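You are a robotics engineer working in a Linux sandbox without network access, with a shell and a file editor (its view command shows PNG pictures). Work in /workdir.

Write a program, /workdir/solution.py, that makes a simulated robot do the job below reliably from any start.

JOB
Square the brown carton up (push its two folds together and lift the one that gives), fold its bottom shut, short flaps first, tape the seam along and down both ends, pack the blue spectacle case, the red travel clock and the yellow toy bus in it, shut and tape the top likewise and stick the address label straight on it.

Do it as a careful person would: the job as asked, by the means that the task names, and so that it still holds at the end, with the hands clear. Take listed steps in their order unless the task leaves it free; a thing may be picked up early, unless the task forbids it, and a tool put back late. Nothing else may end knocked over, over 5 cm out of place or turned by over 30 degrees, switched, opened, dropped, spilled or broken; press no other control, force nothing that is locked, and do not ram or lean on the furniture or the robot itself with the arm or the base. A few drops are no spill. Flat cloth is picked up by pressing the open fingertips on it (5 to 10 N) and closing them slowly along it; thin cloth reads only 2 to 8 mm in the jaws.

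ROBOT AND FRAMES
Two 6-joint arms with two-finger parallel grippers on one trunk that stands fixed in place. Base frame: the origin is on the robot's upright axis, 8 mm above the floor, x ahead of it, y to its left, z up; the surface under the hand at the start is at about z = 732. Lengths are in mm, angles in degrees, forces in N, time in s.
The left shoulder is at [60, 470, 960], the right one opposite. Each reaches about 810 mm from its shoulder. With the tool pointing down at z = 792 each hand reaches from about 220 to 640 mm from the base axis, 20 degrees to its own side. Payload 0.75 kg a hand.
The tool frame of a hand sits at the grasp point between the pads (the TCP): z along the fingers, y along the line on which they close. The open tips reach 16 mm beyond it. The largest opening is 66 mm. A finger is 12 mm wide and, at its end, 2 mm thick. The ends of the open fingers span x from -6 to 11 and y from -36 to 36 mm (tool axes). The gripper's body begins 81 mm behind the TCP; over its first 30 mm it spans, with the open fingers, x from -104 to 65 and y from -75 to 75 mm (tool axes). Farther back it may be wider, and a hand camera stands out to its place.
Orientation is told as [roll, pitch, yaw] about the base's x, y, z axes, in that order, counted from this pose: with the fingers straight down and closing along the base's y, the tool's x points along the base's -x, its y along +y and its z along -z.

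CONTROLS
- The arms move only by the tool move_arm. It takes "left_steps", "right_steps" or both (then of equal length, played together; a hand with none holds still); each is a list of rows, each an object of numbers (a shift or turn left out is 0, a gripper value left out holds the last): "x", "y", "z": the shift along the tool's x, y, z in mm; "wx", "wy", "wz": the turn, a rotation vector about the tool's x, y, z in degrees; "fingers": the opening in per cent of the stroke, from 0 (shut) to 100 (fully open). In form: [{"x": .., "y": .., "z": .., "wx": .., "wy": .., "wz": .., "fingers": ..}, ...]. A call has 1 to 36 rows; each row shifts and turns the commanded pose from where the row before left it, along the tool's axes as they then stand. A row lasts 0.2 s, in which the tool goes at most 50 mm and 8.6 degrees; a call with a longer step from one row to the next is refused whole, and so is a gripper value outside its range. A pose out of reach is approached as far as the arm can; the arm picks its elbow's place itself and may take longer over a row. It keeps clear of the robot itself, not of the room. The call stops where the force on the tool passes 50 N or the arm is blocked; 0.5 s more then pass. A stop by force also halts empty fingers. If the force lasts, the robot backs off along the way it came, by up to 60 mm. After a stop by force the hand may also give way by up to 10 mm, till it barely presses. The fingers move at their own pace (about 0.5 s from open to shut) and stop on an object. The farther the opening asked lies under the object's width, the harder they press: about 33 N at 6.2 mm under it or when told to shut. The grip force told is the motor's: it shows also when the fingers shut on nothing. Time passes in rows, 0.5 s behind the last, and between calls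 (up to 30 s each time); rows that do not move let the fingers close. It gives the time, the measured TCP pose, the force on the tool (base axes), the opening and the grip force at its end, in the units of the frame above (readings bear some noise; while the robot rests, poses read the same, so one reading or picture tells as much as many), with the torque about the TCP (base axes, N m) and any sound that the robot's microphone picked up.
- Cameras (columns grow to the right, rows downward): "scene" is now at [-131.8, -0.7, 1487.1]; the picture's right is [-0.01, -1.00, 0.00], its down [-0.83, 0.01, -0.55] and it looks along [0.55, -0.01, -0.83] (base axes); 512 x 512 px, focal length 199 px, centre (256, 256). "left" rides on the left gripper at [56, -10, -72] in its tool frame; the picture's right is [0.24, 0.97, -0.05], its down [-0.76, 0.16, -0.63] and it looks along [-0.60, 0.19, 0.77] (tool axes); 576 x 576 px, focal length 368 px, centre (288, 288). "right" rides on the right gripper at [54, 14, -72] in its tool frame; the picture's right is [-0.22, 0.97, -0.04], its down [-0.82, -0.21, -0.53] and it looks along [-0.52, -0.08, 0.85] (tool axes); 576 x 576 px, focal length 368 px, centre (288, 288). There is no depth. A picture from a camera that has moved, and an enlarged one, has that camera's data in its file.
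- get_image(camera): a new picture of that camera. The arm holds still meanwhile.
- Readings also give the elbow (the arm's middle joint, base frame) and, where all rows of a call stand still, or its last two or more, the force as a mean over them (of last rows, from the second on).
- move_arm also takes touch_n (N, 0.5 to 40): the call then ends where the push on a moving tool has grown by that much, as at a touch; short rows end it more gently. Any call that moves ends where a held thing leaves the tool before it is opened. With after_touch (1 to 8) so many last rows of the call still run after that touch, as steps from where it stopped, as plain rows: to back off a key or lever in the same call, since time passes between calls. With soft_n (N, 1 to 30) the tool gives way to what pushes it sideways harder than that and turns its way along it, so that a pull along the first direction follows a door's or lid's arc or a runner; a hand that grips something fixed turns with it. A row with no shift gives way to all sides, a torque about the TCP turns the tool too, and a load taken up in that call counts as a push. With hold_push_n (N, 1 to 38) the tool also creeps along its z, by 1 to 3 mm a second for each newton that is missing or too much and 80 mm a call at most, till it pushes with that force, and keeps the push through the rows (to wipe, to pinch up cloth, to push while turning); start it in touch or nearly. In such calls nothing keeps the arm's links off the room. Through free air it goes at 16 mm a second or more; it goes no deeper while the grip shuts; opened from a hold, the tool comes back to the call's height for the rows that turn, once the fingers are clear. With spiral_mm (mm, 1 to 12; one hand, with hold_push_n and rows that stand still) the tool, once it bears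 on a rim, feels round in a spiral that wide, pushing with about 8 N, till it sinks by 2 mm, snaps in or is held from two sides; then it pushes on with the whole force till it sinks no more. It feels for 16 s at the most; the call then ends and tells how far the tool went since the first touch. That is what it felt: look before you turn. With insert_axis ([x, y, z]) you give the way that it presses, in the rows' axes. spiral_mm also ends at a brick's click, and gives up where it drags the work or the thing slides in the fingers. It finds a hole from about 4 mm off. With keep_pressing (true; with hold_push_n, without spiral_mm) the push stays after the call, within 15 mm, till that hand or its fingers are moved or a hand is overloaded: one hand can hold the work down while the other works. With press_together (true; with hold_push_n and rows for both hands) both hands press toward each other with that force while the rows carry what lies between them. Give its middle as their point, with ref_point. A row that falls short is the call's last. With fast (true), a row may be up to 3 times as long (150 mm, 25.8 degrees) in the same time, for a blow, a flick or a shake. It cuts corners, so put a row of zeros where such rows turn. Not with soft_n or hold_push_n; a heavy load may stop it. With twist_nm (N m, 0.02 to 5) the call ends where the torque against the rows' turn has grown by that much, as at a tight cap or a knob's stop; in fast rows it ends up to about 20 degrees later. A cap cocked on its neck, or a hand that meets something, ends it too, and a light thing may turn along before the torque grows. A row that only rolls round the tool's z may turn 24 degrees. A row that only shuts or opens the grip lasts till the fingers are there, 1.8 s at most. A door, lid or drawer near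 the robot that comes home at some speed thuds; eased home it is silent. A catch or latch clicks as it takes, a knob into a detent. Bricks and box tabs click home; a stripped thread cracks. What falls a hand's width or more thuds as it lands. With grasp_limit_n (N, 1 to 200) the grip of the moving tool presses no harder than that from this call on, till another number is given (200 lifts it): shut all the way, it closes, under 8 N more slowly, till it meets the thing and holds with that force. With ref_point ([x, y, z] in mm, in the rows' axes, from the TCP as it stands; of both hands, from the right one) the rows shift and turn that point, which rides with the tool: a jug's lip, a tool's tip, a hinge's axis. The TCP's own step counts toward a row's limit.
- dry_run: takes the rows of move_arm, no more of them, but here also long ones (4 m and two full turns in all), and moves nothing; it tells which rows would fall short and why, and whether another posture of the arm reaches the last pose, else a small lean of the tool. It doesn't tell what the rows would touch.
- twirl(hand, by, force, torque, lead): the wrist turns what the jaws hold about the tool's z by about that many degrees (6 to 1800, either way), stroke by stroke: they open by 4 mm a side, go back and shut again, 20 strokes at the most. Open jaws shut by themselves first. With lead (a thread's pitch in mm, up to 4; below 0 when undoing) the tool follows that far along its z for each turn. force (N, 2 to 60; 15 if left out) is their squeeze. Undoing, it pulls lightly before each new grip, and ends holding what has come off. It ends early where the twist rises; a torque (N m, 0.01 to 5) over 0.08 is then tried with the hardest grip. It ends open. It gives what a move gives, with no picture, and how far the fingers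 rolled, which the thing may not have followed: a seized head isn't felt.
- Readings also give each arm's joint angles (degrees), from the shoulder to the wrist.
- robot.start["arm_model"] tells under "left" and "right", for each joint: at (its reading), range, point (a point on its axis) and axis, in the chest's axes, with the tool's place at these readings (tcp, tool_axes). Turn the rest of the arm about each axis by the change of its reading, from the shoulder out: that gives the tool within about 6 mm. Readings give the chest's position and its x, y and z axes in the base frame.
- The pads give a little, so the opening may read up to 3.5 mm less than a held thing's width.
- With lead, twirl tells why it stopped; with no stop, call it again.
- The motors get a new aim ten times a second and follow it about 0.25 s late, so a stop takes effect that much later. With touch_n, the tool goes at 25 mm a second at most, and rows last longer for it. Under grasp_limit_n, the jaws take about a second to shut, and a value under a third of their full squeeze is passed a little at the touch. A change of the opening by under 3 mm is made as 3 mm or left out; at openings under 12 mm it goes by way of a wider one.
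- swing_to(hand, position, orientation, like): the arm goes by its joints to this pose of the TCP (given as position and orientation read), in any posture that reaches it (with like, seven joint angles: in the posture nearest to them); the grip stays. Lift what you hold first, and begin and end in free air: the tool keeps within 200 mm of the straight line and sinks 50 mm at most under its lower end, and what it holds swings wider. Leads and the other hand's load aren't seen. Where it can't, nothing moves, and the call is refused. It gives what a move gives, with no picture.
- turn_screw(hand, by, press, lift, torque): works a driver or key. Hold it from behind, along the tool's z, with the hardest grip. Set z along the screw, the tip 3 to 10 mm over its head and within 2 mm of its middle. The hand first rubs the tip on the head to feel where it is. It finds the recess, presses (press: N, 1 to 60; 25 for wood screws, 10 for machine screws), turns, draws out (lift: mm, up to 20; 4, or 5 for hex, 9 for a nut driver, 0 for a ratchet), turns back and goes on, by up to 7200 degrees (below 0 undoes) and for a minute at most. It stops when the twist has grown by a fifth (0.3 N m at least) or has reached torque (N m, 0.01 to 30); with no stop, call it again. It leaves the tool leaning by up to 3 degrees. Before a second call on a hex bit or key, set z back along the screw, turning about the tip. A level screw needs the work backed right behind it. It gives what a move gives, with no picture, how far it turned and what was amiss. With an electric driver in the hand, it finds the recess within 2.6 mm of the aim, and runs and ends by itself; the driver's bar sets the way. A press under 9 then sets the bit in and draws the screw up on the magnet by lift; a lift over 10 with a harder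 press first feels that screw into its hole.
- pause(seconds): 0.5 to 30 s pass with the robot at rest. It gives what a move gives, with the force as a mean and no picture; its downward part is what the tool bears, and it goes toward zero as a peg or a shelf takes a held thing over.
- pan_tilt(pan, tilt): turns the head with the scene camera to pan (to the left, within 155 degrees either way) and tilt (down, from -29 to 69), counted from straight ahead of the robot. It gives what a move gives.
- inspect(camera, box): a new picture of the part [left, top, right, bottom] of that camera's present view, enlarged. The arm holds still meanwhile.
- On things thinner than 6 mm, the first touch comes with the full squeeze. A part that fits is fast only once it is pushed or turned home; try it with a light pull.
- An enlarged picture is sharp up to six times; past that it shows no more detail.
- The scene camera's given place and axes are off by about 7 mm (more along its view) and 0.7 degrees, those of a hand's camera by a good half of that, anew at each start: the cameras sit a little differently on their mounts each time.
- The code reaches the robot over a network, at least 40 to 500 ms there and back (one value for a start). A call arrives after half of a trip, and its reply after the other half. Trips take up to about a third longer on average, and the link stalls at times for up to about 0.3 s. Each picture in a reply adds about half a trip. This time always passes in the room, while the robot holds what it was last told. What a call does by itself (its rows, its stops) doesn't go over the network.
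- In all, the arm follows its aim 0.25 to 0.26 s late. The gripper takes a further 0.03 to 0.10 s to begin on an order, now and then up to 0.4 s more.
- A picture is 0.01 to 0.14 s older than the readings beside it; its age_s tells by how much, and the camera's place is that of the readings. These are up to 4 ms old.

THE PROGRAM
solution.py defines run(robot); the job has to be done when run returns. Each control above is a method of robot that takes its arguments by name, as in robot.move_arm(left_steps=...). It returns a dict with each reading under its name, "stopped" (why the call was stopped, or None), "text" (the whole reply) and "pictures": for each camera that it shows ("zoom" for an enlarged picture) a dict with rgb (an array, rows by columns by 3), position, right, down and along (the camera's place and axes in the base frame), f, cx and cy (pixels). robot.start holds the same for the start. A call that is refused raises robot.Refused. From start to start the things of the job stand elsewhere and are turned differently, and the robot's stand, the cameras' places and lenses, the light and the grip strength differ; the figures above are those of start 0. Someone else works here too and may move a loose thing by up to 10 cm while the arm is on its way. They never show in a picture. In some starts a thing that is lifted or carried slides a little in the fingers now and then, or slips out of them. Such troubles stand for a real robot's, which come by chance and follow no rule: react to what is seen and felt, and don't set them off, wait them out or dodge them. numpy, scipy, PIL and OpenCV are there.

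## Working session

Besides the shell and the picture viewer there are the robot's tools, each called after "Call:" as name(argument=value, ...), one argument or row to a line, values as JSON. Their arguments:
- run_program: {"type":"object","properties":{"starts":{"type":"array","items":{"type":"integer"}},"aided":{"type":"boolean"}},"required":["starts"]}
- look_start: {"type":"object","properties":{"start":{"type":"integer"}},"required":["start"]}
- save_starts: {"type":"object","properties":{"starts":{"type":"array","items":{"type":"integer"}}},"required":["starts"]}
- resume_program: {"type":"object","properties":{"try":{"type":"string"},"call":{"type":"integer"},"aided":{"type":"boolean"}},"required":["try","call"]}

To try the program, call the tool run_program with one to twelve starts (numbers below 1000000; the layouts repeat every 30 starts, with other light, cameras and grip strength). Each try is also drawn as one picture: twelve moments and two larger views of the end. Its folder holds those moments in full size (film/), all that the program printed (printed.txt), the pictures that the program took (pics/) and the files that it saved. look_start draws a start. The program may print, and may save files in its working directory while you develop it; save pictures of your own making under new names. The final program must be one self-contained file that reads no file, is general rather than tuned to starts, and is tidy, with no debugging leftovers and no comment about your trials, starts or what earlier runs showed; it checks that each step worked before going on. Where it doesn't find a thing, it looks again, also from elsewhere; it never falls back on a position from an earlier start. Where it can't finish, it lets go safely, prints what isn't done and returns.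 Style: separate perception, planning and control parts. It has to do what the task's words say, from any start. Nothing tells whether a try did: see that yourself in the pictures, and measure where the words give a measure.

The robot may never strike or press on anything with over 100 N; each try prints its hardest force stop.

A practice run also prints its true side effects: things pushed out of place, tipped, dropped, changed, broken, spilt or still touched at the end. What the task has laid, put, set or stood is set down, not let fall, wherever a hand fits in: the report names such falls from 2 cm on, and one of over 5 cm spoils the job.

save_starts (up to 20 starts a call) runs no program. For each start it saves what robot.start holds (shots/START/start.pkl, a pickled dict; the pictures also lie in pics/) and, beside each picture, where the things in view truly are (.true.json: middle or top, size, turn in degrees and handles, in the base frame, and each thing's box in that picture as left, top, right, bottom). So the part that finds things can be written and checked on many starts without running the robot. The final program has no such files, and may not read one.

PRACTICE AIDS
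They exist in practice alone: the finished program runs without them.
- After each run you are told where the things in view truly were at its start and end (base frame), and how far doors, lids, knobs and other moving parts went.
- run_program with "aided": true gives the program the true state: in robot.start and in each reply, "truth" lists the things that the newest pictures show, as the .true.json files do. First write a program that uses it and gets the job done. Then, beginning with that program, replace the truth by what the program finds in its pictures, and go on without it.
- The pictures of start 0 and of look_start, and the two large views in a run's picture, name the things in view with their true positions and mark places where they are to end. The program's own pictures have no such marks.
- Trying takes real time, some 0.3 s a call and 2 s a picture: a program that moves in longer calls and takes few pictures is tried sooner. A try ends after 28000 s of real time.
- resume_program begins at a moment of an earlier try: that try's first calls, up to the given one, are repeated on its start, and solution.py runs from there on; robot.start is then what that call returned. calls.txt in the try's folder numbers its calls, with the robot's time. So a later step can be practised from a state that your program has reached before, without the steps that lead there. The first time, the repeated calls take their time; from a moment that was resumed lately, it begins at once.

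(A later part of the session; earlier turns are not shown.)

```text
truly, at the end (base frame, mm): brown carton middle [235.0, 438.0, 903.0], turned -12.0 degrees; blue spectacle case middle [420.0, 277.0, 755.0], turned 136.0 degrees; brown carton inside top [258.0, 423.0, 983.0], turned -12.0 degrees; red travel clock middle [364.0, 194.0, 748.0], turned -87.0 degrees; yellow toy bus middle [457.0, 348.0, 757.0], turned -52.0 degrees; address label middle [541.0, 84.0, 811.0], turned -94.0 degrees; brown carton back bottom flap middle [271.0, 431.0, 1017.0], turned to 89.5 degrees (shut 90.0, open 0.0); brown carton back wall middle [287.0, 490.0, 1027.0], turned to 90.5 degrees (shut 90.0, open 0.0); brown carton left bottom flap middle [191.0, 435.0, 1005.0], turned to 89.6 degrees (shut 90.0, open 0.0); red tape gun middle [427.0, -520.0, 765.0], turned 39.0 degrees; brown carton front bottom flap middle [244.0, 405.0, 955.0], turned to 89.3 degrees (shut 90.0, open 0.0); brown carton left wall middle [161.0, 485.0, 997.0], turned to 89.5 degrees (shut 90.0, open 0.0); brown carton left top flap middle [166.0, 560.0, 964.0], turned to -0.2 degrees (shut 90.0, open 0.0)
truly, parts that move: brown carton back bottom flap turns from 90 (shut) to 0 (open) degrees: 0 at the start, -27.4 to 90.4 on the way, 89.5 at the end; brown carton front bottom flap turns from 90 (shut) to 0 (open) degrees: 0 at the start, -19.3 to 90.3 on the way, 89.3 at the end; brown carton left bottom flap turns from 90 (shut) to 0 (open) degrees: 0 at the start, 0 to 162.4 on the way, 89.6 at the end; brown carton back wall turns from 90 (shut) to 0 (open) degrees: 178 at the start, 45 to 178 on the way, 90.5 at the end; brown carton left wall turns from 90 (shut) to 0 (open) degrees: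 2 at the start, 2 to 135 on the way, 89.5 at the end; brown carton back top flap turns from 90 (shut) to 0 (open) degrees: 0 at the start, -1.3 to 2.7 on the way, -0.1 at the end; brown carton front top flap turns from 90 (shut) to 0 (open) degrees: 0 at the start, -1.6 to 3.1 on the way, 1.4 at the end; brown carton left top flap turns from 90 (shut) to 0 (open) degrees: 0 at the start, -0.2 to 0 on the way, -0.2 at the end
Once more, since the travel clock had to be pulled nearer.
Once more, since a short flap did not go in.
Once more, since a thing is not where it was.
Once more, since the tape has gaps.
Once more, since the tape gun had to be laid ready.
Once more, since the tape gun had to be laid ready.
Once more, since the tape gun had to be laid ready.
Once more, since the tape gun had to be laid ready.
Once more, since the tape gun had to be laid ready.
Once more, since the tape gun had to be laid ready.
Once more, since the tape gun had to be laid ready.
Once more, since the right hand has missed or lost what it was to hold.
Once more, since the tape gun had to be laid ready.
Once more, since the tape gun had to be laid ready.
Once more, since the tape gun had to be laid ready.
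FAILED tape_bottom #525 Trouble('the tape gun had to be laid ready')

start 21: the program ran to its end; ended at 1523 s after 625 calls; force stops 0; side effects: none; picture: runs/116_start21/film.png
truly, at the start (base frame, mm): brown carton middle [355.0, -214.0, 750.0], turned -102.0 degrees; blue spectacle case middle [334.0, 212.0, 767.0], turned 177.0 degrees; brown carton inside top [311.0, -204.0, 821.0], turned -102.0 degrees; red travel clock middle [407.0, 109.0, 762.0], turned 96.0 degrees; yellow toy bus middle [313.0, -32.0, 770.0], turned -117.0 degrees; address label middle [508.0, -74.0, 823.0], turned -108.0 degrees; label feeder middle [533.0, -81.0, 785.0], turned -108.0 degrees; brown carton back top flap middle [409.0, -369.0, 759.0], turned to 0.0 degrees (shut 90.0, open 0.0); brown carton back wall middle [325.0, -350.0, 759.0], turned to 178.0 degrees (shut 90.0, open 0.0); brown carton left bottom flap middle [282.0, -162.0, 756.0], turned to 0.0 degrees (shut 90.0, open 0.0); brown carton front top flap middle [439.0, -232.0, 750.0], turned to 0.0 degrees (shut 90.0, open 0.0); brown carton left top flap middle [443.0, -197.0, 756.0], turned to 0.0 degrees (shut 90.0, open 0.0); brown carton left wall middle [362.0, -179.0, 756.0], turned to 2.0 degrees (shut 90.0, open 0.0); brown carton back bottom flap middle [241.0, -332.0, 759.0], turned to 0.0 degrees (shut 90.0, open 0.0); brown carton front bottom flap middle [270.0, -195.0, 750.0], turned to 0.0 degrees (shut 90.0, open 0.0); parcel leaflet middle [585.0, -498.0, 881.0], turned -103.0 degrees
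truly, at the end (base frame, mm): brown carton middle [403.0, -76.0, 800.0], turned -49.0 degrees; blue spectacle case middle [392.0, -130.0, 774.0], turned 130.0 degrees; brown carton inside top [349.0, -122.0, 756.0], turned -49.0 degrees; red travel clock middle [363.0, -138.0, 810.0], turned -143.0 degrees; yellow toy bus middle [334.0, -155.0, 775.0], turned -50.0 degrees; address label middle [364.0, -110.0, 853.0], turned -140.0 degrees; red tape gun middle [269.0, -593.0, 777.0], turned 14.0 degrees; parcel leaflet middle [585.0, -498.0, 881.0], turned -103.0 degrees
truly, parts that move: brown carton back top flap turns from 90 (shut) to 0 (open) degrees: 0 at the start, -68.6 to 90.3 on the way, 90.2 at the end; brown carton back wall turns from 90 (shut) to 0 (open) degrees: 178 at the start, 45 to 178 on the way, 92.8 at the end; brown carton left bottom flap turns from 90 (shut) to 0 (open) degrees: 0 at the start, -1.2 to 161.6 on the way, 89.7 at the end; brown carton front top flap turns from 90 (shut) to 0 (open) degrees: 0 at the start, -83 to 90.3 on the way, 90.3 at the end; brown carton left top flap turns from 90 (shut) to 0 (open) degrees: 0 at the start, 0 to 169.2 on the way, 90.2 at the end; brown carton left wall turns from 90 (shut) to 0 (open) degrees: 2 at the start, 2 to 135 on the way, 87.2 at the end; brown carton back bottom flap turns from 90 (shut) to 0 (open) degrees: 0 at the start, -17.5 to 90.4 on the way, 90 at the end; brown carton front bottom flap turns from 90 (shut) to 0 (open) degrees: 0 at the start, -9.8 to 90.4 on the way, 90 at the end
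Once more, since a fold has slipped off the fingertips.
Once more, since a short flap did not go in.
Once more, since a thing is not where it was.
Once more, since the tape gun had to be laid ready.
Once more, since the tape gun was not at its place.
Once more, since the tape gun had to be laid ready.
Once more, since the tape gun was not at its place.
```

```bash
cd /workdir; cat dev/l.sh dev/s.sh; for s in 10 11; do echo "--- $s"; awk '/== stand_up done/{f=1} f{print} /did not go in/{exit}' runs/116_start$s/log.txt | cut -c1-190 | head -48; done
```

```text
#!/bin/bash
# l.sh RUNGLOB [from-checkpoint]
for d in /workdir/runs/$1; do echo "## $(basename $d)"; if [ -n "$2" ] && grep -q "== $2 done" $d/log.txt; then sed -n "/== $2 done/,\$p" $d/log.txt; else cat $d/log.txt; fi | grep -v '^    \|^Traceback' | sed 's/view look_at_carton<_look2/view/; s/\.0\([],  ]\)/\1/g; s/, /,/g' | cut -c1-200; done
#!/bin/bash
# short log without the truth's angles
bash /workdir/dev/l.sh "$@" | sed 's/ [a-z]*f=[-0-9]*//g; s/ [a-z]w=[0-9]*//g; s/<<lambda>//; s/colours_in<//' | grep -v '^  File'
--- 10
== stand_up done #290 t=528
#293 t=548 view look_at_carton<_look2 bbf=-2 bw=108 lw=72 rw=72 [329.0, -137.0, 867.0] -46.0 90
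  carton q=0.29 len=2640 [327, -138, 867] yaw -46.3 corner 72.8 [0, 0, -1, -1]
#294 push_through L [273,-34,955] sf[2,0,2] F[0,-1,1] w0 R [499,-177,961] sf[-1,-4,-3] F[4,3,2] w0
#295 push_through L [282,-44,961] sf[1,1,-1] F[-3,4,1] w0 R [494,-174,963] sf[-3,2,-3] F[4,1,1] w0
#296 push_through L [283,-44,953] sf[0,2,-2] F[0,1,2] w0 R [494,-174,955] sf[-2,1,-5] F[5,2,1] w0
#297 push_through L [293,-63,950] sf[7,3,-1] F[-6,8,1] w0 R [483,-164,952] sf[-9,9,-3] F[6,-2,2] w0
#298 push_through L [294,-64,950] sf[7,3,-1] F[-5,7,1] w0 R [483,-163,952] sf[-9,8,-2] F[7,-1,1] w0
#299 push_through L [294,-64,950] sf[7,4,-1] F[-3,5,2] w0 R [481,-162,951] sf[-7,7,-2] F[8,-2,2] w0
#300 push_through L [295,-65,950] sf[6,4,0] F[-4,3,3] w0 R [480,-161,951] sf[-6,6,-2] F[8,-3,2] w0
#301 push_through L [287,-62,943] sf[8,7,-8] F[-2,-5,5] w45 R [485,-164,944] sf[-6,3,-8] F[9,-2,12] w44
#302 push_through L [287,-62,943] sf[8,7,-8] F[-3,-4,6] w45 R [486,-164,943] sf[-6,3,-7] F[10,-2,12] w44
#303 push_through L [283,-59,940] sf[11,6,-16] F[-13,5,11] w64 R [482,-171,935] sf[-1,9,-12] F[14,-6,18] w64
#304 push_through L [283,-59,939] sf[11,6,-16] F[-14,3,12] w64 R [481,-171,935] sf[0,9,-12] F[14,-7,20] w64
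#305 push_through L [284,-59,938] sf[10,6,-15] F[-18,7,12] w64 R [481,-171,934] sf[0,9,-11] F[16,-6,21] w64
#306 push_through L [285,-59,938] sf[9,6,-15] F[-18,5,13] w64 R [481,-171,934] sf[0,9,-11] F[14,-7,20] w64
#307 push_through L [292,-58,934] sf[4,2,-20] F[-20,10,20] w64 R [481,-168,932] sf[-2,9,-18] F[16,-5,30] w65
#308 push_through L [298,-58,928] sf[-1,2,-25] F[-17,7,30] w64 R [479,-167,928] sf[-1,8,-25] F[12,-2,39] w66
#309 push_through L [277,-33,986] sf[-2,-1,-3] F[0,0,-2] w0 R [500,-182,983] sf[-1,1,0] F[-5,-3,-1] w0
#312 t=581 view look_at_carton<_look2 fbf=-9 rbf=24 [345.0, -163.0, 867.0] -38.0 90
  carton q=0.31 len=4027 [341, -163, 867] yaw -37.6 corner 98.7 [-10, 25, -13, 26]
#315 t=597 view look_at_carton<_look2 bbf=-12 bw=81 fbf=-9 lbf=27 lw=99 rbf=24 rw=99 [345.0, -163.0, 867.0] -38.0 90
  carton q=0.25 len=2593 [341, -163, 867] yaw -37.6 corner 98.7 [-10, 25, -13, 26]
#316 push_through L [252,-50,957] sf[1,2,1] F[0,0,0] w0 R [477,-179,904] sf[1,-1,-2] F[4,3,0] w0
#317 push_through L [262,-56,960] sf[0,1,0] F[-1,3,-1] w0 R [465,-167,905] sf[-1,-1,-3] F[4,3,0] w0
#318 push_through L [262,-57,951] sf[-1,2,0] F[0,0,1] w0 R [465,-167,905] sf[-1,-1,-3] F[4,2,0] w0
#319 push_through L [282,-70,949] sf[-1,1,0] F[-1,3,-1] w0 R [465,-167,905] sf[-1,-1,-3] F[4,2,0] w0
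#320 push_through L [291,-79,941] sf[1,0,0] F[-5,7,1] w0 R [463,-168,904] sf[0,0,-3] F[5,-1,-2] w0
#321 push_through L [297,-81,934] sf[1,-2,-2] F[-12,10,8] w0 R [463,-170,904] sf[1,2,-3] F[9,-2,-4] w0
#322 push_through L [298,-83,932] sf[3,-2,-10] F[-14,12,15] w0 R [462,-171,904] sf[1,3,-3] F[10,-1,1] w0
#323 push_through L [298,-84,931] sf[3,-2,-9] F[-15,9,16] w0 R [462,-171,904] sf[1,3,-3] F[9,-1,1] w0
#324 push_through L [298,-84,931] sf[3,-2,-9] F[-16,7,17] w0 R [462,-171,904] sf[1,3,-3] F[9,0,2] w0
#325 push_through L [299,-84,930] sf[3,-2,-19] F[-16,9,22] w0 R [461,-172,906] sf[2,4,-4] F[2,-1,-1] w0
#326 push_through L [299,-84,929] sf[2,-2,-18] F[-16,7,29] w0 R [462,-171,906] sf[2,4,-4] F[4,0,-1] w0
#327 push_through L [300,-83,929] sf[2,-3,-18] F[-18,5,29] w0 R [462,-171,906] sf[1,3,-4] F[7,2,2] w0
#328 push_through L [300,-83,929] sf[8,6,-19] F[-3,2,20] w0 R [463,-169,906] sf[0,1,-4] F[2,1,-1] w0
#329 push_through L [300,-83,929] sf[5,7,-19] F[-1,-2,19] w0 R [463,-169,906] sf[0,1,-4] F[2,0,0] w0
#330 bend_flaps L [312,-82,993] sf[0,1,1] F[-2,5,-1] w0 R [489,-167,984] sf[-2,-1,0] F[-5,-2,-1] w0
#333 t=629 view look_at_carton<_look2 fbf=-9 rbf=24 [353.0, -171.0, 867.0] -38.0 90
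  carton q=0.32 len=3935 [348, -171, 867] yaw -37.6 corner 98.7 [-10, 25, -13, 39]
#336 t=644 view look_at_carton<_look2 bbf=-12 bw=81 fbf=-9 lbf=40 lw=99 rbf=24 rw=99 [353.0, -171.0, 867.0] -38.0 90
  carton q=0.27 len=2747 [348, -171, 867] yaw -37.6 corner 98.7 [-10, 25, -13, 39]
#337 push_through L [280,-30,902] sf[0,2,0] F[-1,-1,1] w0 R [494,-173,960] sf[0,-3,-3] F[4,2,0] w0
#338 push_through L [294,-42,901] sf[1,1,0] F[-3,3,0] w0 R [484,-168,961] sf[1,-1,-1] F[5,2,0] w0
#339 push_through L [294,-42,901] sf[1,1,0] F[-2,4,0] w0 R [485,-168,954] sf[1,-2,-3] F[4,2,1] w0
#340 push_through L [294,-42,901] sf[1,2,0] F[-2,4,1] w0 R [466,-155,951] sf[0,1,-2] F[5,2,0] w0
#341 push_through L [296,-43,902] sf[-1,2,0] F[-3,4,1] w0 R [458,-150,944] sf[-4,4,-2] F[5,-1,3] w0
#342 push_through L [311,-35,902] sf[-16,-6,0] F[-6,3,2] w0 R [447,-145,932] sf[1,4,-1] F[7,0,4] w0
--- 11
== stand_up done #178 t=425
#181 t=445 view look_at_carton<_look2 bbf=-3 bw=106 lw=74 rw=74 [296.0, -152.0, 852.0] -47.0 90
  carton q=0.28 len=2888 [297, -151, 851] yaw -47.2 corner 74.1 [-1, -1, -3, 0]
#182 push_through L [247,-47,941] sf[1,1,0] F[0,-1,1] w0 R [470,-196,943] sf[-1,-1,-1] F[1,0,1] w0
#183 push_through L [255,-55,944] sf[1,0,0] F[-2,4,0] w0 R [462,-188,946] sf[-2,0,-2] F[4,1,0] w0
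#184 push_through L [255,-54,932] sf[1,0,3] F[0,0,2] w0 R [462,-188,937] sf[-1,0,-2] F[-1,-1,0] w0
#185 push_through L [265,-74,933] sf[7,2,0] F[-5,6,0] w0 R [448,-173,935] sf[-4,3,-1] F[6,0,0] w0
#186 push_through L [256,-72,927] sf[11,5,-6] F[-2,-2,5] w45 R [458,-181,928] sf[-8,6,-8] F[5,-2,9] w44
#187 push_through L [256,-72,927] sf[11,5,-6] F[-3,-2,5] w45 R [457,-182,928] sf[-8,6,-7] F[5,-4,12] w44
#188 push_through L [256,-72,927] sf[11,5,-6] F[-3,-2,6] w45 R [457,-181,928] sf[-8,6,-7] F[5,-4,12] w44
#189 push_through L [256,-72,927] sf[11,5,-6] F[-3,-2,5] w45 R [457,-181,928] sf[-8,6,-7] F[7,-3,12] w44
#190 push_through L [254,-70,921] sf[12,5,-13] F[-14,6,8] w64 R [448,-187,914] sf[3,10,-7] F[15,-6,20] w65
#191 push_through L [254,-70,921] sf[12,5,-13] F[-14,6,8] w64 R [448,-187,914] sf[3,10,-7] F[15,-6,20] w65
#192 push_through L [255,-70,920] sf[10,5,-12] F[-14,4,9] w64 R [448,-186,914] sf[3,9,-7] F[15,-5,20] w65
#193 push_through L [258,-69,918] sf[7,4,-10] F[-17,5,10] w64 R [448,-186,914] sf[3,9,-7] F[16,-4,18] w65
#194 push_through L [264,-68,914] sf[4,0,-16] F[-20,12,20] w64 R [449,-184,914] sf[-1,10,-16] F[15,-6,31] w65
#195 push_through L [267,-69,912] sf[1,1,-25] F[-17,8,31] w64 R [453,-182,913] sf[-5,8,-25] F[14,-5,43] w66
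#196 push_through L [249,-47,970] sf[-1,0,-2] F[0,-1,-1] w0 R [469,-198,971] sf[0,1,-3] F[0,0,-1] w0
#199 t=482 view look_at_carton<_look2 fbf=-15 rbf=26 [317.0, -179.0, 852.0] -35.0 90
  carton q=0.32 len=4070 [316, -178, 851] yaw -35.2 corner 90.0 [-15, 26, -14, 24]
#202 t=498 view look_at_carton<_look2 bbf=-14 bw=89 fbf=-15 lbf=25 lw=91 rbf=26 rw=91 [317.0, -179.0, 852.0] -35.0 90
  carton q=0.28 len=2605 [316, -178, 851] yaw -35.2 corner 90.0 [-15, 26, -14, 24]
#203 push_through L [229,-74,942] sf[3,1,0] F[0,-1,2] w0 R [464,-195,889] sf[-1,0,-3] F[3,2,-1] w0
#204 push_through L [242,-80,945] sf[0,1,-1] F[-1,3,-1] w0 R [448,-182,888] sf[0,-1,-2] F[4,2,-1] w0
#205 push_through L [241,-79,935] sf[0,1,0] F[0,-1,1] w0 R [448,-182,888] sf[0,-1,-2] F[3,2,0] w0
#206 push_through L [260,-93,935] sf[1,0,-1] F[-2,4,0] w0 R [448,-182,888] sf[0,-1,-2] F[3,0,-1] w0
#207 push_through L [270,-101,927] sf[3,0,-1] F[-4,4,2] w0 R [446,-182,889] sf[2,-1,-3] F[4,-2,-2] w0
#208 push_through L [287,-98,915] sf[-8,-7,0] F[-9,7,5] w0 R [446,-186,889] sf[1,3,-3] F[9,-2,-3] w0
#209 push_through L [289,-103,910] sf[-7,-5,-3] F[-8,7,9] w0 R [448,-189,889] sf[0,6,-3] F[8,-2,1] w0
#210 push_through L [291,-105,905] sf[-8,-3,-9] F[-7,2,16] w0 R [451,-191,888] sf[-3,8,-3] F[8,-1,0] w0
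#211 push_through L [291,-105,904] sf[-9,-3,-9] F[-7,0,14] w0 R [451,-191,888] sf[-3,8,-3] F[8,2,1] w0
#212 push_through L [291,-105,904] sf[-9,-3,-9] F[-8,-1,16] w0 R [451,-191,888] sf[-3,7,-3] F[8,1,1] w0
#213 push_through L [290,-97,889] sf[-2,-2,5] F[1,-2,5] w0 R [450,-187,889] sf[-2,4,-3] F[2,-1,1] w0
#214 push_through L [289,-95,889] sf[-3,-3,5] F[2,-5,5] w0 R [448,-186,888] sf[-1,2,-2] F[1,0,1] w0
#215 bend_flaps L [291,-104,981] sf[1,1,-3] F[-1,4,-2] w0 R [479,-173,969] sf[0,-1,-1] F[-3,-3,0] w0
#218 t=533 view look_at_carton<_look2 fbf=-15 rbf=26 [326.0, -177.0, 852.0] -37.0 90
  carton q=0.31 len=4195 [325, -175, 851] yaw -37.0 corner 86.2 [-16, 26, -14, 59]
#222 t=550 view look_at_carton<_look2 bbf=-14 bw=93 fbf=-15 lbf=58 lw=87 rbf=26 rw=87 [326.0, -177.0, 852.0] -37.0 90
  carton q=0.29 len=3191 [325, -175, 851] yaw -37.0 corner 86.2 [-16, 26, -14, 59]
#223 push_through L [268,-42,886] sf[0,0,0] F[-1,-2,1] w0 R [490,-175,946] sf[2,-3,-4] F[4,3,1] w0
#224 push_through L [283,-54,886] sf[0,0,0] F[-2,4,1] w0 R [482,-170,946] sf[-1,0,-2] F[4,3,0] w0
#225 push_through L [283,-54,886] sf[0,0,0] F[-2,3,1] w0 R [483,-169,942] sf[-1,-2,-7] F[1,1,1] w0
#226 push_through L [283,-54,886] sf[0,0,0] F[-2,3,0] w0 R [464,-155,937] sf[-1,-1,-3] F[5,3,0] w0
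#227 push_through L [284,-55,886] sf[-1,1,0] F[-2,4,0] w0 R [453,-149,928] sf[-1,1,-2] F[4,1,3] w0
#228 push_through L [299,-48,886] sf[-16,-6,0] F[-6,4,0] w0 R [446,-151,917] sf[-1,8,-2] F[8,-2,6] w0
#229 push_through L [299,-48,886] sf[-16,-6,0] F[-5,2,1] w0 R [446,-150,914] sf[-3,9,-8] F[7,-4,9] w0
#230 push_through L [297,-49,886] sf[-14,-5,0] F[-5,3,5] w0 R [445,-147,910] sf[-3,7,-14] F[2,-4,20] w0
#231 push_through L [297,-49,886] sf[-13,-5,0] F[-6,2,5] w0 R [445,-147,910] sf[-3,7,-14] F[5,-1,24] w0
```

```bash
cd /workdir; cat > tmp/x.py <<'EOF'
_m3=Rig.move
def _move3(s,*a,**k):
    ok=_m3(s,*a,**k)
    if sys._getframe(1).f_code.co_name=='push_through': PEEP(JOB)
    return ok
def trial(job):
    Rig.move=_move3
    pinches={'left':19,'right':19}
    job.bend_flaps(functools.partial(plan_short_flaps, pinching=pinches), closing_slacks, {LEFT:90,RIGHT:90}, pinches)
EOF
python3 build.py trial 116_start11 stand_up tmp/x.py
```

```text
/workdir/runs/116_start11 ['#178']
```

Call:
resume_program(
  try="116_start11",
  call=178,
  aided=true,
)

```text
start 11: the program ran to its end; ended at 439 s after 4 calls; force stops 0; side effects: none; picture: runs/117_start11/film.png
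truly, at the start (base frame, mm): blue spectacle case middle [360.0, 38.0, 749.0], turned -116.0 degrees; brown carton inside top [264.0, -326.0, 804.0], turned -103.0 degrees; red travel clock middle [484.0, 68.0, 744.0], turned 122.0 degrees; yellow toy bus middle [398.0, -114.0, 750.0], turned 6.0 degrees; address label middle [559.0, -119.0, 806.0], turned -128.0 degrees; brown carton back top flap middle [360.0, -492.0, 741.0], turned to 0.0 degrees (shut 90.0, open 0.0); brown carton back wall middle [275.0, -473.0, 741.0], turned to 178.0 degrees (shut 90.0, open 0.0); brown carton front top flap middle [391.0, -356.0, 732.0], turned to 0.0 degrees (shut 90.0, open 0.0); brown carton left top flap middle [396.0, -321.0, 739.0], turned to 0.0 degrees (shut 90.0, open 0.0); brown carton left bottom flap middle [235.0, -283.0, 739.0], turned to 0.0 degrees (shut 90.0, open 0.0); brown carton left wall middle [315.0, -302.0, 739.0], turned to 2.0 degrees (shut 90.0, open 0.0); brown carton back bottom flap middle [191.0, -453.0, 741.0], turned to 0.0 degrees (shut 90.0, open 0.0); label feeder middle [579.0, -134.0, 768.0], turned -128.0 degrees; red tape gun middle [381.0, -772.0, 759.0], turned 2.0 degrees
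truly, at the end (base frame, mm): brown carton middle [296.0, -152.0, 852.0], turned -47.0 degrees; blue spectacle case middle [435.0, 175.0, 749.0], turned 169.0 degrees; brown carton inside top [349.0, -103.0, 897.0], turned -47.0 degrees; red travel clock middle [484.0, 68.0, 744.0], turned 122.0 degrees; yellow toy bus middle [584.0, 148.0, 750.0], turned -20.0 degrees; address label middle [559.0, -119.0, 806.0], turned -128.0 degrees; brown carton left bottom flap middle [288.0, -40.0, 934.0], turned to -0.0 degrees (shut 90.0, open 0.0); brown carton right bottom flap middle [432.0, -198.0, 934.0], turned to 0.0 degrees (shut 90.0, open 0.0); brown carton left wall middle [288.0, -40.0, 852.0], turned to 73.9 degrees (shut 90.0, open 0.0); brown carton right wall middle [432.0, -198.0, 852.0], turned to 73.9 degrees (shut 90.0, open 0.0); brown carton front bottom flap middle [296.0, -152.0, 938.0], turned to -0.1 degrees (shut 90.0, open 0.0); brown carton back bottom flap middle [426.0, -85.0, 938.0], turned to -3.1 degrees (shut 90.0, open 0.0); brown carton back wall middle [424.0, -86.0, 852.0], turned to 106.1 degrees (shut 90.0, open 0.0); brown carton left top flap middle [288.0, -40.0, 770.0], turned to 0.0 degrees (shut 90.0, open 0.0); brown carton right top flap middle [432.0, -198.0, 770.0], turned to -0.0 degrees (shut 90.0, open 0.0); label feeder middle [579.0, -134.0, 768.0], turned -128.0 degrees
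truly, parts that move: brown carton back top flap turns from 90 (shut) to 0 (open) degrees: 0 at the start, 0 to 1.1 on the way, 1.1 at the end; brown carton back wall turns from 90 (shut) to 0 (open) degrees: 178 at the start, 45 to 178 on the way, 106.1 at the end; brown carton front top flap turns from 90 (shut) to 0 (open) degrees: 0 at the start, 0 to 1.3 on the way, 1.1 at the end; brown carton left top flap turns from 90 (shut) to 0 (open) degrees: 0 at the start, 0 to 0 on the way, 0 at the end; brown carton left bottom flap turns from 90 (shut) to 0 (open) degrees: 0 at the start, 0 to 0 on the way, -0 at the end; brown carton left wall turns from 90 (shut) to 0 (open) degrees: 2 at the start, 2 to 135 on the way, 73.9 at the end; brown carton back bottom flap turns from 90 (shut) to 0 (open) degrees: 0 at the start, -17.4 to 0 on the way, -3.1 at the end; brown carton right bottom flap turns from 90 (shut) to 0 (open) degrees: 0 at the start, 0 to 0 on the way, 0 at the end
FAILED trial #182 NameError("name 'PEEP' is not defined")
```

```bash
cd /workdir; cat >> src/z_dev.py <<'EOF'
def PEEP(job):
    job.rig.view(job.scene.carton.middle+60*UP,230)
def peeping(*names):
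    m=Rig.move
    def move(s,*a,**k):
        ok=_move(s,*a,**k); f=sys._getframe(1)
        if f.f_code.co_name!='travel': log(f'#{s.robot.n} {f.f_code.co_name}',*[f"{h[0].upper()} {f0(x.tip)} sf{f0(x.shortfall)} F{f0(x.force)} w{x.width:.0f}".replace(', ',',') for h,x in s.arms.items() if h in k])
        if f.f_code.co_name in names: PEEP(JOB)
        return ok
    Rig.move=move
EOF
cat > tmp/x.py <<'EOF'
def trial(job):
    peeping('push_through')
    pinches={'left':19,'right':19}
    job.bend_flaps(functools.partial(plan_short_flaps, pinching=pinches), closing_slacks, {LEFT:90,RIGHT:90}, pinches)
EOF
python3 build.py trial 116_start11 stand_up tmp/x.py
```

```text
/workdir/runs/116_start11 ['#178']
```

Call:
resume_program(
  try="116_start11",
  call=178,
  aided=true,
)

```text
start 11: the program ran to its end; ended at 485 s after 36 calls; force stops 0; side effects: none; picture: runs/118_start11/film.png
truly, at the start (base frame, mm): blue spectacle case middle [360.0, 38.0, 749.0], turned -116.0 degrees; brown carton inside top [264.0, -326.0, 804.0], turned -103.0 degrees; red travel clock middle [484.0, 68.0, 744.0], turned 122.0 degrees; yellow toy bus middle [398.0, -114.0, 750.0], turned 6.0 degrees; address label middle [559.0, -119.0, 806.0], turned -128.0 degrees; brown carton back top flap middle [360.0, -492.0, 741.0], turned to 0.0 degrees (shut 90.0, open 0.0); brown carton back wall middle [275.0, -473.0, 741.0], turned to 178.0 degrees (shut 90.0, open 0.0); brown carton front top flap middle [391.0, -356.0, 732.0], turned to 0.0 degrees (shut 90.0, open 0.0); brown carton left top flap middle [396.0, -321.0, 739.0], turned to 0.0 degrees (shut 90.0, open 0.0); brown carton left bottom flap middle [235.0, -283.0, 739.0], turned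 to 0.0 degrees (shut 90.0, open 0.0); brown carton left wall middle [315.0, -302.0, 739.0], turned to 2.0 degrees (shut 90.0, open 0.0); brown carton back bottom flap middle [191.0, -453.0, 741.0], turned to 0.0 degrees (shut 90.0, open 0.0); label feeder middle [579.0, -134.0, 768.0], turned -128.0 degrees; red tape gun middle [381.0, -772.0, 759.0], turned 2.0 degrees
truly, at the end (base frame, mm): brown carton middle [317.0, -179.0, 852.0], turned -36.0 degrees; blue spectacle case middle [435.0, 175.0, 749.0], turned 169.0 degrees; brown carton inside top [359.0, -120.0, 897.0], turned -36.0 degrees; red travel clock middle [484.0, 68.0, 744.0], turned 122.0 degrees; yellow toy bus middle [584.0, 148.0, 750.0], turned -20.0 degrees; brown carton front bottom flap middle [312.0, -186.0, 937.0], turned to -14.6 degrees (shut 90.0, open 0.0); brown carton right bottom flap middle [433.0, -174.0, 931.0], turned to 24.9 degrees (shut 90.0, open 0.0)
truly, parts that move: brown carton back top flap turns from 90 (shut) to 0 (open) degrees: 0 at the start, 0 to 6.1 on the way, 1.3 at the end; brown carton back wall turns from 90 (shut) to 0 (open) degrees: 178 at the start, 53.4 to 178 on the way, 89.4 at the end; brown carton front top flap turns from 90 (shut) to 0 (open) degrees: 0 at the start, 0 to 1.3 on the way, 0.5 at the end; brown carton left top flap turns from 90 (shut) to 0 (open) degrees: 0 at the start, -1.2 to 0 on the way, -1.2 at the end; brown carton left bottom flap turns from 90 (shut) to 0 (open) degrees: 0 at the start, 0 to 46.8 on the way, 24.2 at the end; brown carton left wall turns from 90 (shut) to 0 (open) degrees: 2 at the start, 2 to 126.6 on the way, 90.6 at the end; brown carton back bottom flap turns from 90 (shut) to 0 (open) degrees: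 0 at the start, -30 to 0 on the way, -14 at the end; brown carton right bottom flap turns from 90 (shut) to 0 (open) degrees: 0 at the start, 0 to 46.8 on the way, 24.9 at the end
```

```bash
cd /workdir; bash dev/l.sh '118*'; python3 dev/mont.py 4 380 $(ls runs/118_start11/p*PEEP.png | sed -n '3p;4p;5p;8p;9p;12p;13p;14p')
```

```text
## 118_start11
resumed at 178
#181 t=435 view bbf=-3 bw=106 lw=74 rw=74 [296,-152,852] -47 90
  carton q=0.28 len=2888 [297,-151,851] yaw -47.2 corner 74.1 [-1,-1,-3,0]
#182 push_through L [247,-46,941] sf[0,0,1] F[1,0,1] w0 R [470,-195,942] sf[-1,-2,0] F[0,0,1] w0
#183 t=438 view PEEP<move bbf=-3 bw=106 lw=74 rw=74 [296,-152,852] -47 90
#184 push_through L [254,-55,944] sf[2,0,0] F[-2,4,-1] w0 R [463,-188,946] sf[-2,0,-2] F[3,2,0] w0
#185 t=440 view PEEP<move bbf=-3 bw=103 lbf=2 lw=77 rbf=2 rw=77 [300,-159,852] -46 90
#186 push_through L [255,-54,934] sf[1,0,1] F[0,-1,1] w0 R [462,-189,935] sf[-1,0,-1] F[1,0,1] w0
#187 t=442 view PEEP<move bbf=-3 bw=103 lbf=2 lw=77 rbf=3 rw=77 [301,-160,852] -45 90
#188 push_through L [266,-74,934] sf[6,2,0] F[-4,6,0] w0 R [449,-174,934] sf[-5,4,0] F[7,-1,0] w0
#189 t=445 view PEEP<move bbf=-3 bw=83 lbf=12 lw=97 rbf=11 rw=97 [317,-183,852] -42 90
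#190 push_through L [257,-72,927] sf[10,6,-6] F[-3,-3,4] w45 R [457,-182,927] sf[-7,6,-7] F[6,-3,9] w44
#191 t=448 view PEEP<move bbf=-10 bw=54 fbf=-7 lbf=19 lw=126 rbf=14 rw=126 [357,-199,852] -35 90
#192 push_through L [257,-72,927] sf[10,6,-6] F[-4,-2,5] w45 R [457,-181,926] sf[-7,6,-6] F[6,-2,8] w44
#193 t=450 view PEEP<move bbf=-10 bw=54 fbf=-7 lbf=19 lw=126 rbf=14 rw=126 [357,-199,852] -35 90
#194 push_through L [257,-72,927] sf[10,6,-6] F[-3,-2,6] w45 R [456,-181,926] sf[-7,5,-5] F[6,-3,11] w44
#195 t=451 view PEEP<move bbf=-10 bw=54 fbf=-7 lbf=19 lw=126 rbf=14 rw=126 [357,-199,852] -35 90
#196 push_through L [257,-72,927] sf[10,6,-6] F[-4,-2,5] w45 R [456,-181,926] sf[-7,5,-5] F[7,-1,9] w44
#197 t=453 view PEEP<move bbf=-10 bw=54 fbf=-7 lbf=19 lw=126 rbf=14 rw=126 [357,-199,852] -35 90
#198 push_through L [253,-70,922] sf[13,5,-14] F[-13,6,10] w64 R [448,-188,915] sf[3,10,-7] F[15,-7,20] w65
#199 t=456 view PEEP<move bbf=-17 bw=53 fbf=-27 lbf=28 lw=127 rbf=41 rw=127 [357,-201,852] -33 90
#200 push_through L [253,-71,921] sf[12,5,-14] F[-14,4,11] w64 R [448,-187,914] sf[3,10,-7] F[14,-7,19] w65
#201 t=458 view PEEP<move bbf=-17 bw=54 fbf=-28 lbf=29 lw=127 rbf=42 rw=127 [357,-201,852] -33 90
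#202 push_through L [255,-70,920] sf[10,5,-13] F[-15,6,10] w64 R [448,-187,914] sf[3,10,-7] F[14,-6,19] w65
#203 t=460 view PEEP<move bbf=-20 bw=54 fbf=-28 lbf=32 lw=127 rbf=42 rw=126 [358,-201,852] -33 90
#204 push_through L [258,-69,918] sf[7,4,-11] F[-16,6,10] w64 R [448,-186,914] sf[3,9,-7] F[16,-5,19] w65
#205 t=462 view PEEP<move bbf=-24 bw=54 fbf=-28 lbf=38 lw=126 rbf=42 rw=126 [358,-200,852] -33 90
#206 push_through L [263,-68,916] sf[5,0,-18] F[-20,12,20] w64 R [450,-185,913] sf[-1,10,-15] F[16,-6,32] w65
#207 t=464 view PEEP<move bbf=-29 btf=3 bw=54 fbf=-29 lbf=43 lw=126 rbf=43 rw=126 [359,-199,852] -33 90
#208 push_through L [266,-70,914] sf[2,2,-26] F[-18,9,34] w64 R [453,-183,912] sf[-6,9,-25] F[13,-5,42] w66
#209 t=467 view PEEP<move bbf=-30 btf=6 bw=58 fbf=-30 lbf=47 lw=122 rbf=47 rw=122 [359,-199,852] -32 90
#210 push_through L [249,-47,972] sf[-1,1,-4] F[0,-1,-2] w0 R [470,-200,971] sf[-1,3,-3] F[0,0,-1] w0
#211 t=473 view PEEP<move bbf=-14 bw=89 fbf=-15 lbf=24 lw=91 rbf=25 rw=91 [317,-179,852] -36 90
#214 t=484 view fbf=-15 rbf=25 [317,-179,852] -36 90
  carton q=0.31 len=4111 [316,-177,851] yaw -35.4 corner 90 [-15,21,-14,24]
== trial done #214 t=484
```

View /workdir/tmp/m.png

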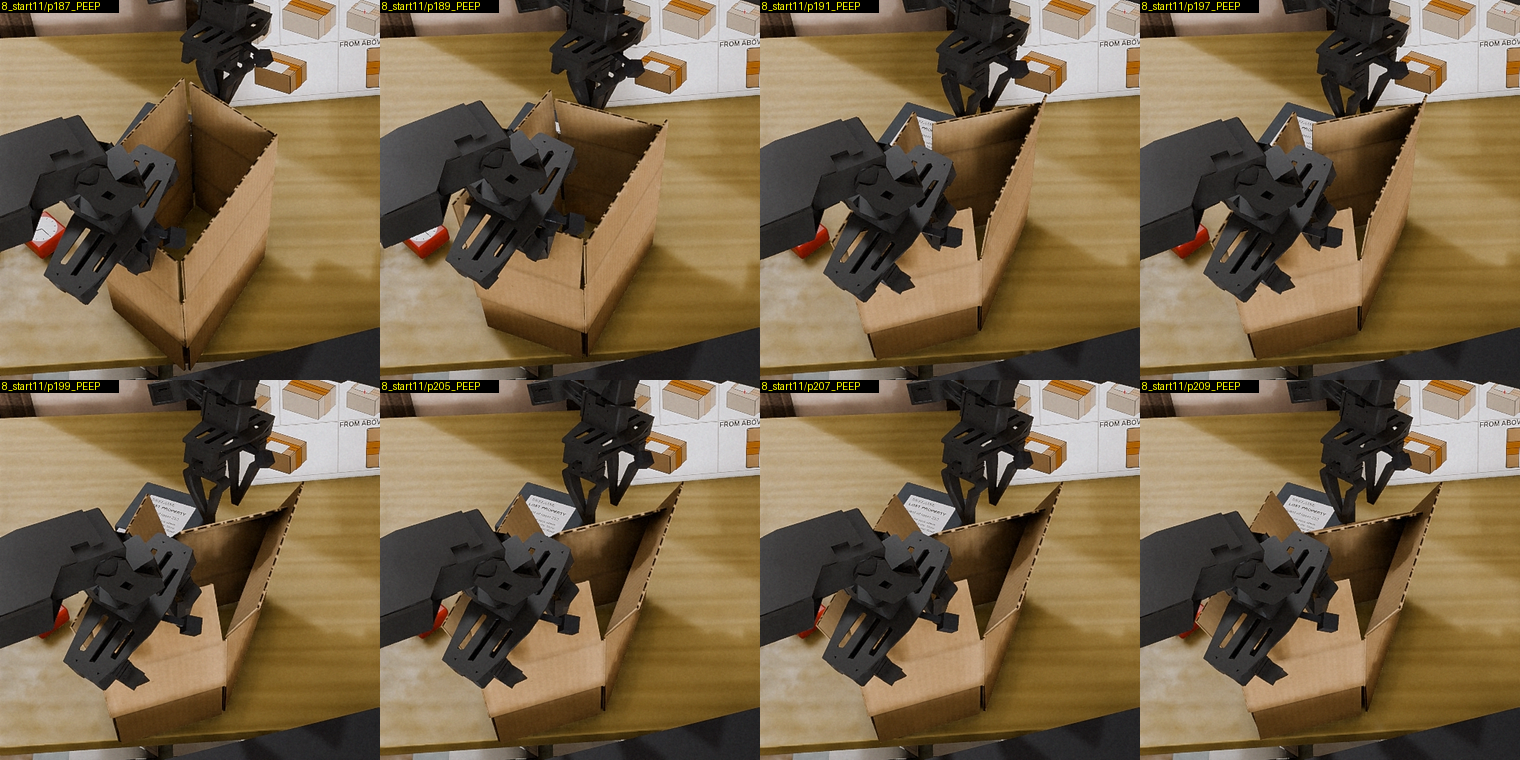

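```bash
cd /workdir; for d in runs/116_*; do echo -n "$(basename $d): "; awk '/== stand_up done/{f=1} f{print} /== shut_bottom/{exit}' $d/log.txt | grep -o 'corner [0-9.]* \[.*\]' | uniq | head -5 | sed 's/corner //; s/, /,/g' | tr '\n' ' '; echo; done
cat > tmp/e.py <<'EOF'
import sys; sys.path.insert(0,'/workdir/dev')
from sub import *
between('j_','def plan_short_flaps','def plan_one_short_flap','''def plan_shearing(carton, boxes, corner):
    """The hands push on the end walls along a diagonal of the open tube, till its corner has some angle."""
    def spots(shape):
        along = np.copysign(40, corner - carton.corner)
        return {side: shape.hinge(k).at((along, -BOARD - 2, -12)) for side, k in SHORT_FLAPS.items()}

    def ways(side):
        ahead = unit(first[OTHER[side]] - first[side])
        stroke = ((-28, 90, 0), (-22, 0, 0), (0, 0, 0), (way / 2, 0, 1), (way, 0, 2), (-22, 0, 0), (-28, 90, 0))
        for axes in over_short_flap(carton, side):
            yield [Goal(tip_pose(first[side] + far * ahead + height * UP, axes), 0, force * ahead)
                   for far, height, force in stroke]

    first, last = spots(carton), spots(carton._replace(corner=corner))
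    way = (norm(first['left'] - first['right']) - norm(last['left'] - last['right'])) / 2
    return choose_ways(ways, boxes, 0)


def plan_short_flaps(carton, boxes, pinching=SIDES):
    """Each hand folds its short flap in with one finger. One that is to pinch it ends astride of flap and wall."""
    def ways(side):
        flap, pinches = Flap(carton, SHORT_FLAPS[side], 1), side in pinching
        depth, widths = PINCH_DEPTH if pinches else 4, pinches * np.array([0] * 5 + [45] + [WIDEST] * 7)
        spots = flap.stroke((25, 50, 70, 85, 92))
        spots += [(flap.hinge.at((0, inside, height)), -down * UP) for inside, height, down in
                  ((37, -depth, 6), (34, -depth, 6), (42, 0, 0), (42, 80, 0))]
        for axes in over_short_flap(carton, side):
            closing = axes[:, 1] * np.sign(axes[:, 1] @ flap.hinge.R[:, 1])
            yield [Goal(tip_pose(spot - closing * width / 2 - 6 * axes[:, 0], axes), width, push)
                   for (spot, push), width in zip(spots, widths)]

    return choose_ways(ways, boxes)


''')
sub('j_',"TOWARD_FOLD = {'left': 40, 'right': 20}\n","")
EOF
python3 tmp/e.py
cat > tmp/x.py <<'EOF'
def trial(job):
    peeping('push_through')
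    for corner in (92,104,116,128):
        log('TARGET',corner)
        job.bend_flaps(functools.partial(plan_shearing, corner=corner), closing_slacks, {})
EOF
python3 build.py trial 116_start11 stand_up tmp/x.py
```

```text
116_start1: 83.4 [0,-1,-6,0] 99.8 [-12,19,-13,20] 96.3 [-11,19,-13,43] 95.2 [-12,39,-13,54] 91.5 [-12,41,-13,41] 
116_start10: 72.8 [0,0,-1,-1] 98.7 [-10,25,-13,26] 98.7 [-10,25,-13,39] 90.0 [-10,45,-14,35] 89.0 [-10,85,-13,89] 
116_start11: 74.1 [-1,-1,-3,0] 90.0 [-15,26,-14,24] 86.2 [-16,26,-14,59] 86.0 [-15,55,-14,60] 86.8 [-16,94,-13,95] 
116_start15: 74.9 [1,-1,1,0] 87.5 [-15,39,-14,37] 87.2 [-14,78,-15,101] 87.8 [-15,102,-13,103] 87.0 [43,2,48,97] 
116_start16: 74.2 [-1,1,0,-1] 95.2 [-8,13,-11,16] 87.5 [-8,12,-12,64] 90.8 [-8,59,-12,63] 87.2 [-9,86,-11,92] 
116_start20: 76.4 [0,1,0,0] 91.2 [-15,34,-14,31] 83.8 [-15,33,-15,30] 87.0 [-15,33,-15,64] 83.5 [-15,34,-14,52] 
116_start21: 74.2 [-1,0,-3,-3] 97.3 [-2,5,-6,7] 92.0 [2,3,-7,51] 90.8 [-2,55,-5,57] 86.8 [-3,96,-5,98] 
116_start25: 73.0 [0,1,-1,-1] 97.2 [-1,6,-3,5] 91.5 [-1,5,-3,64] 88.0 [-2,58,-3,64] 87.0 [-2,95,-3,95] 
116_start29: 76.7 [0,1,0,-1] 95.2 [-9,7,-7,12] 87.5 [-8,6,-8,57] 88.7 [-8,58,-10,56] 91.2 [-5,87,-11,63] 
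116_start5: 74.1 [-2,0,0,0] 
116_start6: 79.5 [2,2,1,1] 96.0 [-13,33,-16,37] 78.5 [-13,33,-15,34] 90.7 [-13,56,-13,30] 88.0 [-13,56,-13,45] 
116_start8: 75.2 [-1,-1,-3,-1] 88.3 [-5,8,-7,9] 84.6 [-5,8,-7,9] 87.8 [-5,8,-3,9] 95.5 [-4,9,-6,9] 
/workdir/runs/116_start11 ['#178']
```

Call:
resume_program(
  try="116_start11",
  call=178,
  aided=true,
)

```text
start 11: the program ran to its end; ended at 601 s after 74 calls; force stops 0; side effects: none; picture: runs/119_start11/film.png
truly, at the start (base frame, mm): blue spectacle case middle [360.0, 38.0, 749.0], turned -116.0 degrees; brown carton inside top [264.0, -326.0, 804.0], turned -103.0 degrees; red travel clock middle [484.0, 68.0, 744.0], turned 122.0 degrees; yellow toy bus middle [398.0, -114.0, 750.0], turned 6.0 degrees; address label middle [559.0, -119.0, 806.0], turned -128.0 degrees; brown carton back top flap middle [360.0, -492.0, 741.0], turned to 0.0 degrees (shut 90.0, open 0.0); brown carton back wall middle [275.0, -473.0, 741.0], turned to 178.0 degrees (shut 90.0, open 0.0); brown carton front top flap middle [391.0, -356.0, 732.0], turned to 0.0 degrees (shut 90.0, open 0.0); brown carton left top flap middle [396.0, -321.0, 739.0], turned to 0.0 degrees (shut 90.0, open 0.0); brown carton left bottom flap middle [235.0, -283.0, 739.0], turned to 0.0 degrees (shut 90.0, open 0.0); brown carton left wall middle [315.0, -302.0, 739.0], turned to 2.0 degrees (shut 90.0, open 0.0); brown carton back bottom flap middle [191.0, -453.0, 741.0], turned to 0.0 degrees (shut 90.0, open 0.0); label feeder middle [579.0, -134.0, 768.0], turned -128.0 degrees; red tape gun middle [381.0, -772.0, 759.0], turned 2.0 degrees
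truly, at the end (base frame, mm): brown carton middle [317.0, -173.0, 852.0], turned -44.0 degrees; blue spectacle case middle [435.0, 175.0, 749.0], turned 169.0 degrees; brown carton inside top [367.0, -121.0, 897.0], turned -44.0 degrees; red travel clock middle [484.0, 68.0, 744.0], turned 122.0 degrees; yellow toy bus middle [584.0, 148.0, 750.0], turned -20.0 degrees; brown carton front bottom flap middle [316.0, -173.0, 938.0], turned to -1.4 degrees (shut 90.0, open 0.0); brown carton right bottom flap middle [443.0, -194.0, 934.0], turned to 1.5 degrees (shut 90.0, open 0.0)
truly, parts that move: brown carton back top flap turns from 90 (shut) to 0 (open) degrees: 0 at the start, 0 to 1.1 on the way, 1 at the end; brown carton back wall turns from 90 (shut) to 0 (open) degrees: 178 at the start, 60.3 to 178 on the way, 89.7 at the end; brown carton front top flap turns from 90 (shut) to 0 (open) degrees: 0 at the start, 0 to 1.1 on the way, 1 at the end; brown carton left top flap turns from 90 (shut) to 0 (open) degrees: 0 at the start, 0 to 0 on the way, 0 at the end; brown carton left bottom flap turns from 90 (shut) to 0 (open) degrees: 0 at the start, 0 to 15.9 on the way, 4.2 at the end; brown carton left wall turns from 90 (shut) to 0 (open) degrees: 2 at the start, 2 to 119.7 on the way, 90.3 at the end; brown carton back bottom flap turns from 90 (shut) to 0 (open) degrees: 0 at the start, -6.1 to 0 on the way, -5.6 at the end; brown carton right bottom flap turns from 90 (shut) to 0 (open) degrees: 0 at the start, 0 to 14.7 on the way, 1.5 at the end
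```

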